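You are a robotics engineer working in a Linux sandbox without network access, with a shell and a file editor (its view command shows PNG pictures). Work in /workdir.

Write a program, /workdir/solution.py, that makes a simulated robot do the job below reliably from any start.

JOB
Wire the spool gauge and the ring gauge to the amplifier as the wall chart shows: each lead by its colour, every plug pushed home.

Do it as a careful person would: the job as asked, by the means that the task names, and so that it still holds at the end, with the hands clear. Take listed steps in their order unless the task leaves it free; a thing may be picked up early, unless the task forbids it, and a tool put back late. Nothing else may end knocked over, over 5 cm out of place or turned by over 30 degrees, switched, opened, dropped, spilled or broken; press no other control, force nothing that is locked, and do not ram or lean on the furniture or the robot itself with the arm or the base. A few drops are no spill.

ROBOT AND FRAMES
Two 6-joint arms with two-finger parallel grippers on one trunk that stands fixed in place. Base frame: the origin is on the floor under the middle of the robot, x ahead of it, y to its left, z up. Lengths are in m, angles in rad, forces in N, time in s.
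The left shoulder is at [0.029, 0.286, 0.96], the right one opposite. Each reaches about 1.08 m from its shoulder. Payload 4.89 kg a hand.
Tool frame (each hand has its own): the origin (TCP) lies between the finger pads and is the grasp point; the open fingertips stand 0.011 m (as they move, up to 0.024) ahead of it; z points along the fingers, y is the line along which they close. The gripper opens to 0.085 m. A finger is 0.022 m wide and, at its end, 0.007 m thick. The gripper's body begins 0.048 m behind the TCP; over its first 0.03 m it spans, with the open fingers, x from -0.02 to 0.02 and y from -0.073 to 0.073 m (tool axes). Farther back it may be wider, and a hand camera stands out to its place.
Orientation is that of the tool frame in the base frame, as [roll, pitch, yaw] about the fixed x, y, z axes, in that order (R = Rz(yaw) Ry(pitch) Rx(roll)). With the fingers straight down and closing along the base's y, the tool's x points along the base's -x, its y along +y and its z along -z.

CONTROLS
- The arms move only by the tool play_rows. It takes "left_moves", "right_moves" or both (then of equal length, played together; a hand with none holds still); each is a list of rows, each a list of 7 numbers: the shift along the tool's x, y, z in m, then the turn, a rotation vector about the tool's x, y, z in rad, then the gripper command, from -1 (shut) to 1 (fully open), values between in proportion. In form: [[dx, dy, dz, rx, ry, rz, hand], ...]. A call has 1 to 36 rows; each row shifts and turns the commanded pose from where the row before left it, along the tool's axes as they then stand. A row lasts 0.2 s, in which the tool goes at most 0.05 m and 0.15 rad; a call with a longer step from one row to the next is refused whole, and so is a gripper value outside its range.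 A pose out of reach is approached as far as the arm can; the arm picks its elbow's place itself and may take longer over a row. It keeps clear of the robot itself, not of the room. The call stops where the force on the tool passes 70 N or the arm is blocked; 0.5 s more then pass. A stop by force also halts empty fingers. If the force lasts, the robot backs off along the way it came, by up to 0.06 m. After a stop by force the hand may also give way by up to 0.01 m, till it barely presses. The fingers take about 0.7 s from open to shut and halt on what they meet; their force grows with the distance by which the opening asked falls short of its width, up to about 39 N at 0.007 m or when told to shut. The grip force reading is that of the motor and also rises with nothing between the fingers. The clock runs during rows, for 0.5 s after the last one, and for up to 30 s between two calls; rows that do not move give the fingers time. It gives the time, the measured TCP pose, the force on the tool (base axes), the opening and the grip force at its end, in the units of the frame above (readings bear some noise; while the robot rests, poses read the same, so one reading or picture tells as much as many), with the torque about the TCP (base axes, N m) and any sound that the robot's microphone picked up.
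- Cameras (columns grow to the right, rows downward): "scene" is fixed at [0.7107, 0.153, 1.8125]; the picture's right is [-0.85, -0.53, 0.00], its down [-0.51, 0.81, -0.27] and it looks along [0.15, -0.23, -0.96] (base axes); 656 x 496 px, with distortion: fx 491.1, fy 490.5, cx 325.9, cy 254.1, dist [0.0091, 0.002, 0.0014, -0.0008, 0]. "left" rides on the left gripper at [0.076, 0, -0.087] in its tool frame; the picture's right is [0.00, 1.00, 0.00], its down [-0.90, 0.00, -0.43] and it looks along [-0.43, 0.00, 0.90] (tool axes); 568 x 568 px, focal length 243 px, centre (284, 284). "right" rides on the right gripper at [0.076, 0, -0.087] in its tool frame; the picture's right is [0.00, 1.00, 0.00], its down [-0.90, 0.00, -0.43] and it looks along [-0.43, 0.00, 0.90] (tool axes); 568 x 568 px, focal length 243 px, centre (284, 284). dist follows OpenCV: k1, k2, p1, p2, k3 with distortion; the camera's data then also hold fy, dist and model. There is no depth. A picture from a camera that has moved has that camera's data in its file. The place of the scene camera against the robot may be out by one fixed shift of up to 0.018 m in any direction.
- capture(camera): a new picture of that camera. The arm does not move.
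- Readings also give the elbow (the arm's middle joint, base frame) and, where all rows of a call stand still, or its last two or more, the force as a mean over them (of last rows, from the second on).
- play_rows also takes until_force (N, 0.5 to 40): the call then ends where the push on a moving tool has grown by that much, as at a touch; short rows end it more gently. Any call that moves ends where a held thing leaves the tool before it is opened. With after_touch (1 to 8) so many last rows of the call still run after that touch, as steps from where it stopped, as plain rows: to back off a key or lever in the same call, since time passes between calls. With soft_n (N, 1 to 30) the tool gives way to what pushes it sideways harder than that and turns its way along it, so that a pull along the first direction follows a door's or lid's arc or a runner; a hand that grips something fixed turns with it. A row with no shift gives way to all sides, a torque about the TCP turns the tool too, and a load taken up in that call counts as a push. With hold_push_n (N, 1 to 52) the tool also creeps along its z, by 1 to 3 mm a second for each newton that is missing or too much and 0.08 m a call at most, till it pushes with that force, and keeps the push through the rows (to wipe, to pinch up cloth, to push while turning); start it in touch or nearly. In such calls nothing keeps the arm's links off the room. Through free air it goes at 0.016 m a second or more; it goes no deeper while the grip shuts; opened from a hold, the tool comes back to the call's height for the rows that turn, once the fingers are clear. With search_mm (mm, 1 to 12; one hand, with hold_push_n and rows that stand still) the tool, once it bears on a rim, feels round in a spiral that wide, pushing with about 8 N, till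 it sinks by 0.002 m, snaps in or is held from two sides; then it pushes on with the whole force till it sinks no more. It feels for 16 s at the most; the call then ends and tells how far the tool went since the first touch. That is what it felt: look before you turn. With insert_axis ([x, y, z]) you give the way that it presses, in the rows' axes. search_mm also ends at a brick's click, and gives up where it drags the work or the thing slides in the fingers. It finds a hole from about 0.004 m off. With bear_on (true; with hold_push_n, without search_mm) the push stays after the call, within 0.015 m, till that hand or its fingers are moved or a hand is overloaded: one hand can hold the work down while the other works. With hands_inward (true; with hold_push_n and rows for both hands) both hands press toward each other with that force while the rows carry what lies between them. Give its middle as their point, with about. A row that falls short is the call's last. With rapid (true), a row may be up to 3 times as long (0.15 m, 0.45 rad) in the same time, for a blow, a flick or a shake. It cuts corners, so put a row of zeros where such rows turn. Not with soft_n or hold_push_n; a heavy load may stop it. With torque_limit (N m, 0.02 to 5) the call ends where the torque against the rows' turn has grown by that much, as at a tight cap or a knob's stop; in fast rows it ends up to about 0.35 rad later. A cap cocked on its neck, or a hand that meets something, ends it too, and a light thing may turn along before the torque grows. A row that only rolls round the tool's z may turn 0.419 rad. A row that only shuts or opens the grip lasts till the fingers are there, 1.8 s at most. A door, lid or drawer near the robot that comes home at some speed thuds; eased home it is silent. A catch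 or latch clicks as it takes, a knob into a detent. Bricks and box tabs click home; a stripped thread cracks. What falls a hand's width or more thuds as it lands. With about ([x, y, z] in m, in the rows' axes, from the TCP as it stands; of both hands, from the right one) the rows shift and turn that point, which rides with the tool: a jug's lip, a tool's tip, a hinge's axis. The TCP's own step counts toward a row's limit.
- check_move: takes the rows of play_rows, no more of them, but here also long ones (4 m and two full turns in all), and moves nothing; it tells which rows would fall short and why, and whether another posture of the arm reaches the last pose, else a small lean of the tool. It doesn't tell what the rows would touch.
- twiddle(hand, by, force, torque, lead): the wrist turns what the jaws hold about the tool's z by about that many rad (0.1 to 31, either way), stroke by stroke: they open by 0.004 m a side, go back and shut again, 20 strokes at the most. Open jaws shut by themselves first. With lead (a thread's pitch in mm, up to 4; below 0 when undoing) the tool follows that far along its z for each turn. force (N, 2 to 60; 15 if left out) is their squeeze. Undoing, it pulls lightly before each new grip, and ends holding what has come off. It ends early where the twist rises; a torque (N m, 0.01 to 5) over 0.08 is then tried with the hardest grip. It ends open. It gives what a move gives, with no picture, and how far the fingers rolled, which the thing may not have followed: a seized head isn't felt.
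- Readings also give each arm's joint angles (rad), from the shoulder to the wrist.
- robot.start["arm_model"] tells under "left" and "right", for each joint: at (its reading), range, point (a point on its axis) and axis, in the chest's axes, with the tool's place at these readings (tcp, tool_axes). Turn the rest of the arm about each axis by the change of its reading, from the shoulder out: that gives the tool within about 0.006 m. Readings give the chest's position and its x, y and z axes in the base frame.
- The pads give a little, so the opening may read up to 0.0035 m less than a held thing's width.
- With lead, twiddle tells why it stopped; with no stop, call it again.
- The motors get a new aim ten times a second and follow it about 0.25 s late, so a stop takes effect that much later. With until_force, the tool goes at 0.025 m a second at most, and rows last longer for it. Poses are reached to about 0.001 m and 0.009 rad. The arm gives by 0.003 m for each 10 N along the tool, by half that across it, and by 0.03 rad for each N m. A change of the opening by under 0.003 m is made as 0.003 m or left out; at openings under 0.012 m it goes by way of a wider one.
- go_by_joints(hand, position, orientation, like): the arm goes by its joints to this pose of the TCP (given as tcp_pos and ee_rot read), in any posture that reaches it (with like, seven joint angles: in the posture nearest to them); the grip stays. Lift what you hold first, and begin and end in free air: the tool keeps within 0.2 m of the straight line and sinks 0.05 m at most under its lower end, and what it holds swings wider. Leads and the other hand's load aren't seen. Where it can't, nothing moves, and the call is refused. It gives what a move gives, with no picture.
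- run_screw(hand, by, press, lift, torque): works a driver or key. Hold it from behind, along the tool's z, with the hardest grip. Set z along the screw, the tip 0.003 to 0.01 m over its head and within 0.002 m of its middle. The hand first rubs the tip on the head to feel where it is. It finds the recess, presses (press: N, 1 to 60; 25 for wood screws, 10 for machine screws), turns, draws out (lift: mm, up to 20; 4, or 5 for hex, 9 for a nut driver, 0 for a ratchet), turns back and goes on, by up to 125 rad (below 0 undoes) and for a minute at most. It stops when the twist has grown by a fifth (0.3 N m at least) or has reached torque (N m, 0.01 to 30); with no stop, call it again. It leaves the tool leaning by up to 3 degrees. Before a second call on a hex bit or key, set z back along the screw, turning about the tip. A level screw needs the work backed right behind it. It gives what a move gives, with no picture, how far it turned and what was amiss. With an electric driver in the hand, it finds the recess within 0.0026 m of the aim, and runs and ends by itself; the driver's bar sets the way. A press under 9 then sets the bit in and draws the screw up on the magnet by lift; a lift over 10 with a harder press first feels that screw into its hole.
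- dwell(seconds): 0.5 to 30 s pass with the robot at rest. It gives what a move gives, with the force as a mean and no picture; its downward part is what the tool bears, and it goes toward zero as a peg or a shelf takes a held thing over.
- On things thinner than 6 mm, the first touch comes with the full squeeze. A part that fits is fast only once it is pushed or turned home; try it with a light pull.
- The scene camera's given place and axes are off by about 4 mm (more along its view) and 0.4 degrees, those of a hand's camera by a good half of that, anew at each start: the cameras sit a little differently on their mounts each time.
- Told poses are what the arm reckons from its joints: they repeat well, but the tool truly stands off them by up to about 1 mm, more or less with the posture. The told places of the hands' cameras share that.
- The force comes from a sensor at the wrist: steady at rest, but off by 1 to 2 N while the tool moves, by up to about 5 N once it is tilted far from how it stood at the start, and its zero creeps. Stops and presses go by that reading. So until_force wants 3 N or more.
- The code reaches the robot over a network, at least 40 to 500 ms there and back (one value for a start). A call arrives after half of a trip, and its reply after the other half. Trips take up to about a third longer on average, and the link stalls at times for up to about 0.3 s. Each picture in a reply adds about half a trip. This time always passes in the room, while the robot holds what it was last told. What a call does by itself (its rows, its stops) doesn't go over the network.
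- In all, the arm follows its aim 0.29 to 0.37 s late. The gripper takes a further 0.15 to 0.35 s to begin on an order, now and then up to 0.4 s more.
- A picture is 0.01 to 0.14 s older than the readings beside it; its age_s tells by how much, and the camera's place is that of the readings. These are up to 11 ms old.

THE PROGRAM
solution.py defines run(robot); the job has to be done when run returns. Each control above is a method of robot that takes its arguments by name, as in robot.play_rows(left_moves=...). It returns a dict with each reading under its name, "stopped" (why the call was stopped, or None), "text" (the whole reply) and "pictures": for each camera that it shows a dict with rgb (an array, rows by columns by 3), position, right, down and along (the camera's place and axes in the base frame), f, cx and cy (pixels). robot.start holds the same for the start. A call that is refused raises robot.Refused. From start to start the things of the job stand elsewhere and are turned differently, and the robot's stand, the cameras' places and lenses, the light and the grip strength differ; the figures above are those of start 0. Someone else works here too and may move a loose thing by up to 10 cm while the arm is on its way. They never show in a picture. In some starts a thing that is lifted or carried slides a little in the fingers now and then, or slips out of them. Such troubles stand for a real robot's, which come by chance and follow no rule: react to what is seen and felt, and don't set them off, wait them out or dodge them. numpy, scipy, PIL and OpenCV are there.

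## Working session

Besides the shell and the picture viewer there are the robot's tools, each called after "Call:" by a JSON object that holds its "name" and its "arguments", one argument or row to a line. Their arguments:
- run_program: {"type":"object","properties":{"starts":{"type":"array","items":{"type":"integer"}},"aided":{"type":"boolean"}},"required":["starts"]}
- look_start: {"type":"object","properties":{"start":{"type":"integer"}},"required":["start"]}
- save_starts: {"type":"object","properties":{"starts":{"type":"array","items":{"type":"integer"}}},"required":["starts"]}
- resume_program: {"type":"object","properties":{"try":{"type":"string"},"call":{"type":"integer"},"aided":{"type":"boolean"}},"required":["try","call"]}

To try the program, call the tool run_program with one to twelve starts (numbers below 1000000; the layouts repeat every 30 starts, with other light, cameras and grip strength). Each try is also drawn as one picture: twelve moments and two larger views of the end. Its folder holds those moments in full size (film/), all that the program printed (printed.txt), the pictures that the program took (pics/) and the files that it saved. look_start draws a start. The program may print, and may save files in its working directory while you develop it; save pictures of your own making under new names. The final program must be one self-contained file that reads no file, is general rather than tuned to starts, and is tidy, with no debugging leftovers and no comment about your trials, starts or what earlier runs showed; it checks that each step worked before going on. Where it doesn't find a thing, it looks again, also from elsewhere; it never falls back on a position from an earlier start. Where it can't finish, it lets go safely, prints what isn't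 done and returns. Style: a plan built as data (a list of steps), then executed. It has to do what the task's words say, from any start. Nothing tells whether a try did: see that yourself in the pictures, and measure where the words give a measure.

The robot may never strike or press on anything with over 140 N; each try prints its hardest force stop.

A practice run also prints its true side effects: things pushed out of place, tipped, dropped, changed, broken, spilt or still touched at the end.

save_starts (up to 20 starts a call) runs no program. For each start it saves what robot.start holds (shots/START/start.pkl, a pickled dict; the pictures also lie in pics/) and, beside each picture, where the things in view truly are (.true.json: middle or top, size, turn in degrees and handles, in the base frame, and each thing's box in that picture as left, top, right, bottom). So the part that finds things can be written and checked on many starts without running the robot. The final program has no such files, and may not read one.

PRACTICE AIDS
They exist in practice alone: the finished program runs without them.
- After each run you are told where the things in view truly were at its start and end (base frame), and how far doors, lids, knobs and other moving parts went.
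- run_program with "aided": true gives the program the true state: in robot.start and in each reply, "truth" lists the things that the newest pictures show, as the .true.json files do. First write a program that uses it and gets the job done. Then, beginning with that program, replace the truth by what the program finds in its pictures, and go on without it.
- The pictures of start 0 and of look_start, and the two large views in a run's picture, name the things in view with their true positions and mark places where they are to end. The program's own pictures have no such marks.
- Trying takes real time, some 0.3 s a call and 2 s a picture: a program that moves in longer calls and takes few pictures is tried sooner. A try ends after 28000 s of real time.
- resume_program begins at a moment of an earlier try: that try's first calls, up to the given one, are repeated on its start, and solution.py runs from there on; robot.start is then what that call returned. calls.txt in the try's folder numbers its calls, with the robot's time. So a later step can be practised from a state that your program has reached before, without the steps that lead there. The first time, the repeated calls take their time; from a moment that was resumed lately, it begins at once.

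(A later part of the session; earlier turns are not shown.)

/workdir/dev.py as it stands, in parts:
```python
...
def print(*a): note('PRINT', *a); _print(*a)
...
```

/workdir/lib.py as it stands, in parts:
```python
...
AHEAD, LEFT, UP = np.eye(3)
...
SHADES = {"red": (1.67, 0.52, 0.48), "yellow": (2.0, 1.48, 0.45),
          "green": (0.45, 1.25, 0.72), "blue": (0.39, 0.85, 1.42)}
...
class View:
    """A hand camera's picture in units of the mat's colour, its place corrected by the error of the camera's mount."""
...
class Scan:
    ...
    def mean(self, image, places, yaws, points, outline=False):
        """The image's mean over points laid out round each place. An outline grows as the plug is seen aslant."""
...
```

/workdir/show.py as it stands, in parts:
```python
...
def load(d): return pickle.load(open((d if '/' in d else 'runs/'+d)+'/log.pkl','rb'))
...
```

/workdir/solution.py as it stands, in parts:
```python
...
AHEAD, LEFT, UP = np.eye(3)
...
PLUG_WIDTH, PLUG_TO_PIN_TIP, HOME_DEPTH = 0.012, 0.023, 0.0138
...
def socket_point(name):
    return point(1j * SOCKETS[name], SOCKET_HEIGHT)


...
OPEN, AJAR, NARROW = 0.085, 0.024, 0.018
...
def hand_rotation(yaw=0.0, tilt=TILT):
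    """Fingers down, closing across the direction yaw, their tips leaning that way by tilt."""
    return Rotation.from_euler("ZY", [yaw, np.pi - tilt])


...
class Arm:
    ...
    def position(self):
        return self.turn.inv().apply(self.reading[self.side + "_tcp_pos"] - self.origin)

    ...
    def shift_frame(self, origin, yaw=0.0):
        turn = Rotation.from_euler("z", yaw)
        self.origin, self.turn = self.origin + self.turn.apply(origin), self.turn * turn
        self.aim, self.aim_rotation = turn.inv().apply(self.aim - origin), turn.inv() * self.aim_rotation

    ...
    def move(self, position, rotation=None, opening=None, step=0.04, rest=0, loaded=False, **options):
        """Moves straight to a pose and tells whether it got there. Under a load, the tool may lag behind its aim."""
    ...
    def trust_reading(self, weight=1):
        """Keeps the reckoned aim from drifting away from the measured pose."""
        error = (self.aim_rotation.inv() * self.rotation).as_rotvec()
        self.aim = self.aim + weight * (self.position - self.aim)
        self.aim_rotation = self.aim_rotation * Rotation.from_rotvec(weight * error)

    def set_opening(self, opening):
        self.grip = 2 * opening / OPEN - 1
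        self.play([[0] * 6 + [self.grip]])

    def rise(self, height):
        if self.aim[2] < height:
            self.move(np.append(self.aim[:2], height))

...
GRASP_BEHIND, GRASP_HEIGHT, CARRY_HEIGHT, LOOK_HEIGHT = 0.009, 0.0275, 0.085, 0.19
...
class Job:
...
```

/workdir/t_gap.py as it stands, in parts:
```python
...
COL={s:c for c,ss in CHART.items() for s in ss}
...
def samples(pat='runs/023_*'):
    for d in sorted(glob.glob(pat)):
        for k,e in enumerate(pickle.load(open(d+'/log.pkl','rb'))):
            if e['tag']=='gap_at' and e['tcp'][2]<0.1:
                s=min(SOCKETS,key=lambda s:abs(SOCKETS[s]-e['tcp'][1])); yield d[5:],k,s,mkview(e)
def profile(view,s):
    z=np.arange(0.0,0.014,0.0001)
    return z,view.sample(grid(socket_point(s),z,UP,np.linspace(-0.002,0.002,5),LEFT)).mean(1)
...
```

View /workdir/tmp/prof.png

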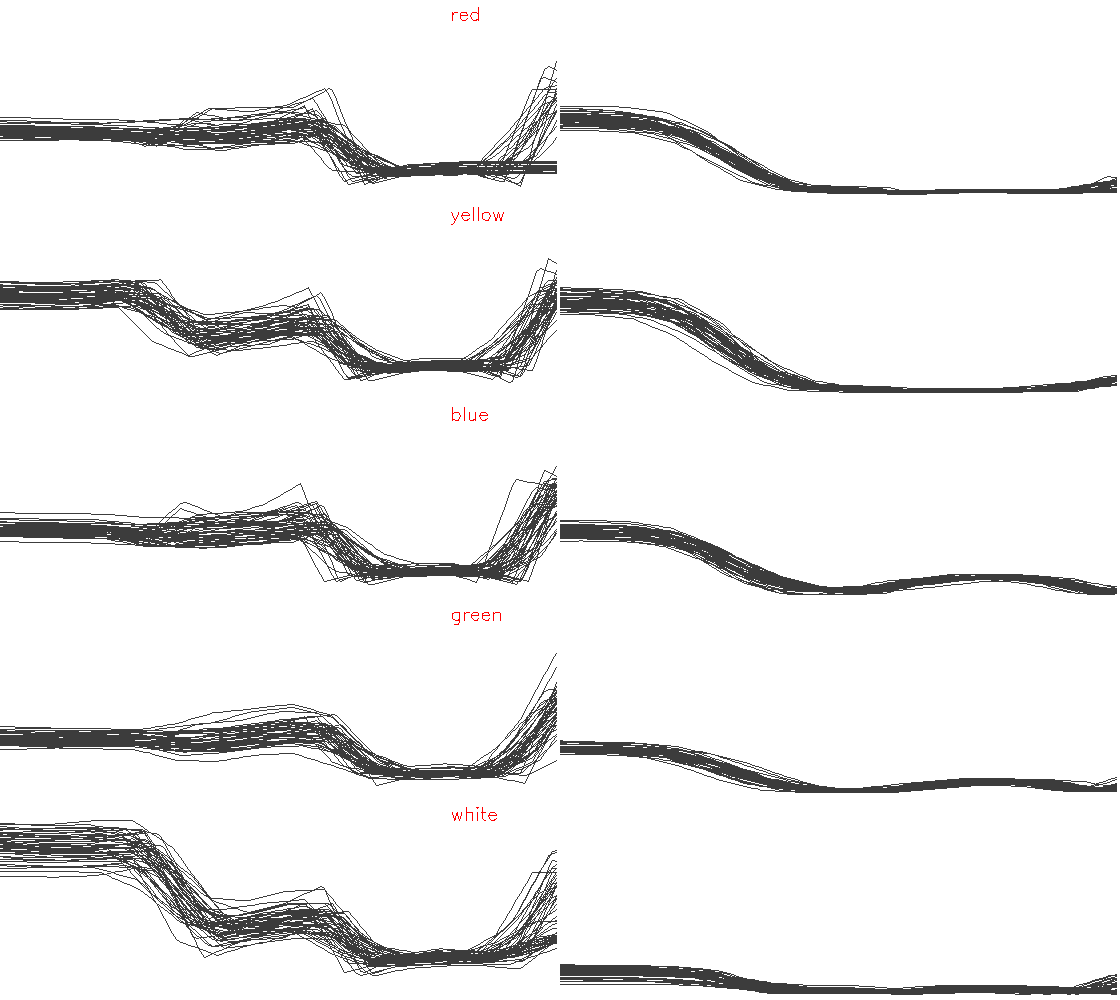

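```bash
cd /workdir && cat > t_gap2.py <<'EOF'
from t_gap import *
from collections import defaultdict
def fall_at(z,values,lo,hi):
    f=np.maximum(-ndimage.gaussian_filter1d(values,5,order=1,mode='nearest'),0)*((z>lo)&(z<hi))
    w=np.maximum(f-0.5*f.max(),0); return w@z/w.sum()
def measure(v,s):
    c=COL[s]; z,p=profile(v,s)
    pure=np.full(3,0.6) if c=='white' else SHADES[c]-np.mean(SHADES[c])
    return fall_at(z,p@pure,0,0.0065)*1000, fall_at(z,p.mean(-1),0.0068,0.011)*1000
by=defaultdict(list)
for d,k,s,v in samples():
    a,b=measure(v,s); by[COL[s]].append((a,b,b-a))
for c,a in by.items():
    a=np.array(a); print(c,len(a),'mean',a.mean(0).round(2),'std',a.std(0).round(2),'diff range',a[:,2].min().round(2),a[:,2].max().round(2))
from PIL import Image
def fromfile(run,n,origin):
    j=json.load(open(f'runs/{run}/pics/{n}.json')); j['rgb']=np.array(Image.open(f'runs/{run}/pics/{n}.png'))
    mat=np.median(j['rgb'][100:200,100:468].reshape(-1,3),0)
    return View(j,np.array(j['position'])-origin,np.array([j[a] for a in('right','down','along')]),np.zeros(6),mat)
for run,o,items in(('025_start9139',[0.8,0.055,0.74],(('139','C'),('380','C'),('376','A'),('378','B'),('382','1'),('320','2'),('331','2'))),('025_start987643',[0.85,0.055,0.74],(('373','C'),('369','A'),('371','B'),('375','1')))):
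    for n,s in items:
        v=fromfile(run,n+'_left',np.array(o))
        for _ in range(3):
            a,b=measure(v,s); v.position=v.position-UP*(b-8.6)/1000
        print(run,n,s,round(a,2),round(b,2),round(b-a,2))
EOF
python t_gap2.py
```

```text
red 48 mean [4.16 8.6  4.44] std [0.25 0.24 0.25] diff range 3.93 4.99
blue 48 mean [4.16 8.55 4.39] std [0.25 0.32 0.21] diff range 4.04 4.95
green 48 mean [4.23 8.76 4.53] std [0.3  0.27 0.27] diff range 4.0 5.11
white 48 mean [4.33 8.68 4.35] std [0.29 0.27 0.24] diff range 3.91 4.81
yellow 48 mean [4.15 8.5  4.35] std [0.25 0.27 0.2 ] diff range 3.99 4.71
025_start9139 139 C 4.28 8.6 4.31
025_start9139 380 C 3.4 8.6 5.2
025_start9139 376 A 4.29 8.6 4.31
025_start9139 378 B 4.32 8.6 4.28
025_start9139 382 1 4.1 8.6 4.5
025_start9139 320 2 1.63 8.6 6.97
025_start9139 331 2 4.49 8.6 4.11
025_start987643 373 C 3.92 8.6 4.68
025_start987643 369 A 3.8 8.6 4.8
025_start987643 371 B 3.99 8.6 4.61
025_start987643 375 1 4.41 8.6 4.19
```

```bash
cd /workdir && cp tmp/final_025.py solution.py && cat >> solution.py <<'EOF'


def run(robot):
    job = Job(robot); arm = job.arm
    arm.shift_frame(np.array([0.80, 0.055, 0.74]))
    pos = socket_point("C") - HOME_DEPTH * AHEAD + [-0.011, 0, 0.0215]
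    arm.move(pos + 0.03 * UP, hand_rotation(), AJAR)
    arm.move(pos, step=0.005, until_force=5)
    arm.set_opening(0)
    def go(d):
        arm.move(arm.aim + d * AHEAD, rest=2, loaded=True, step=0.001)
        t = arm.reading['text']
        return '%.1f/%.0f%s' % (arm.position[0] * 1000, arm.reading['left_contact_force'][0], ' SNAP' if 'snap' in t else ' POP' if 'pop' in t else '')
    for first in (0.0, 0.0003, 0.0006, 0.0009):
        out = [go(-0.011 if first == 0 else -0.016), go(0.008 + first)]
        for _ in range(12):
            out.append(go(0.0005))
            if arm.reading['left_contact_force'][0] < -14: break
        out.append(go(0.002 - first))
        print(' | '.join(out))
    arm.set_opening(AJAR); arm.trust_reading(); arm.rise(CARRY_HEIGHT)
EOF
```

```text
(no output)
```

Call:
{"name": "resume_program", "arguments": {
  "try": "025_start9139",
  "call": 110,
  "aided": false
}}

```text
start 9139: the program ran to its end; ended at 366 s after 65 calls; force stops 0; side effects: none; picture: runs/029_start9139/film.png
truly, at the start (base frame, m): yellow lead middle [0.567, 0.312, 0.743]; yellow plug middle [0.677, 0.333, 0.746], turned 88.0 degrees; yellow plug middle [0.675, 0.285, 0.746], turned 88.0 degrees; red lead middle [0.606, 0.166, 0.744]; red plug middle [0.7, 0.227, 0.746], turned 109.0 degrees; red plug middle [0.717, 0.18, 0.747], turned 111.0 degrees; blue lead middle [0.608, 0.129, 0.744]; blue plug middle [0.712, 0.087, 0.746], turned 53.0 degrees; blue plug middle [0.685, 0.047, 0.746], turned 58.0 degrees; white lead middle [0.642, 0.003, 0.743]; white plug middle [0.752, 0.041, 0.746], turned 81.0 degrees; white plug middle [0.743, -0.006, 0.746], turned 80.0 degrees; green lead middle [0.597, -0.137, 0.743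]; green plug middle [0.705, -0.112, 0.746], turned 91.0 degrees; green plug middle [0.706, -0.16, 0.746], turned 91.0 degrees; brass end stop middle [0.67, -0.275, 0.758], turned -90.0 degrees
truly, at the end (base frame, m): yellow lead middle [0.561, 0.399, 0.743]; yellow plug middle [0.671, 0.41, 0.746], turned 104.0 degrees; red lead middle [0.674, 0.277, 0.753]; red plug middle [0.787, 0.317, 0.772], turned 90.0 degrees; red plug middle [0.776, 0.252, 0.747], turned 96.0 degrees; blue lead middle [0.646, 0.18, 0.75]; blue plug middle [0.787, 0.233, 0.772], turned 90.0 degrees; blue plug middle [0.685, 0.047, 0.746], turned 58.0 degrees; white lead middle [0.642, 0.003, 0.743]; white plug middle [0.752, 0.041, 0.746], turned 81.0 degrees; white plug middle [0.743, -0.006, 0.746], turned 80.0 degrees; green lead middle [0.597, -0.137, 0.743]; green plug middle [0.705, -0.112, 0.746], turned 91.0 degrees; green plug middle [0.706, -0.16, 0.746], turned 91.0 degrees; vee block middle [0.63, -0.33, 0.758], turned -90.0 degrees; test shaft middle [0.615, -0.455, 0.765], turned 180.0 degrees
-35.3/1 POP | -29.2/-8 | -29.2/-7 | -28.4/-8 | -28.1/-9 | -28.0/-10 | -27.0/-9 | -27.0/-9 | -26.8/-9 | -25.6/-9 SNAP | -25.6/-9 | -25.3/-9 | -24.0/-10 | -24.0/-10 | -23.9/-17
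-35.5/1 POP | -29.3/-6 | -29.3/-6 | -28.8/-8 | -28.5/-8 | -28.4/-9 | -28.4/-9 | -27.4/-9 | -27.4/-9 | -26.3/-9 | -26.3/-9 | -25.4/-9 SNAP | -25.4/-9 | -24.2/-9 | -24.1/-13
-36.2/1 POP | -29.8/-5 | -29.8/-5 | -29.2/-6 | -29.2/-7 | -28.8/-7 | -28.6/-8 | -28.1/-8 | -28.1/-8 | -27.1/-9 | -27.0/-9 | -26.6/-9 | -26.1/-9 | -25.8/-9 | -24.0/-11 SNAP
-37.2/-0 POP | -29.9/-5 | -29.9/-5 | -29.2/-6 | -29.0/-7 | -28.9/-7 | -28.4/-8 | -28.3/-8 | -28.0/-9 | -27.7/-9 | -26.7/-9 | -26.2/-9 | -25.7/-9 | -25.2/-9 SNAP | -24.2/-9
```

```bash
cd /workdir && cp tmp/final_025.py solution.py && for d in runs/024_* runs/025_*; do cmp -s solution.py $d/solution.py || echo "differs $d"; done; cat runs/024_*/printed.txt runs/025_*/printed.txt | sort | uniq -c; grep -c "^def run" solution.py; grep -nE "note\(|open\(|pickle|truth" solution.py; python -c "import solution" && tail -18 solution.py
```

```text
     24 All ten plugs are home.
1


def run(robot):
    job, steps = Job(robot), PLAN
    try:
        job.find_bench()
        for _ in range(ROUNDS):
            for colour, targets in steps:
                job.carry_out(colour, targets)
            steps = job.inspect()
            if not steps:
                break
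    except (Trouble, robot.Refused) as trouble:
        print(f"Stopped: {trouble}")
        job.break_off()
    job.withdraw()
    undone = [socket for socket in SOCKETS if job.gaps.get(socket, np.inf) > HOME_TOLERANCE]
    print(f"Not done: no plug is home in socket {', '.join(undone)}." if undone else "All ten plugs are home.")
```

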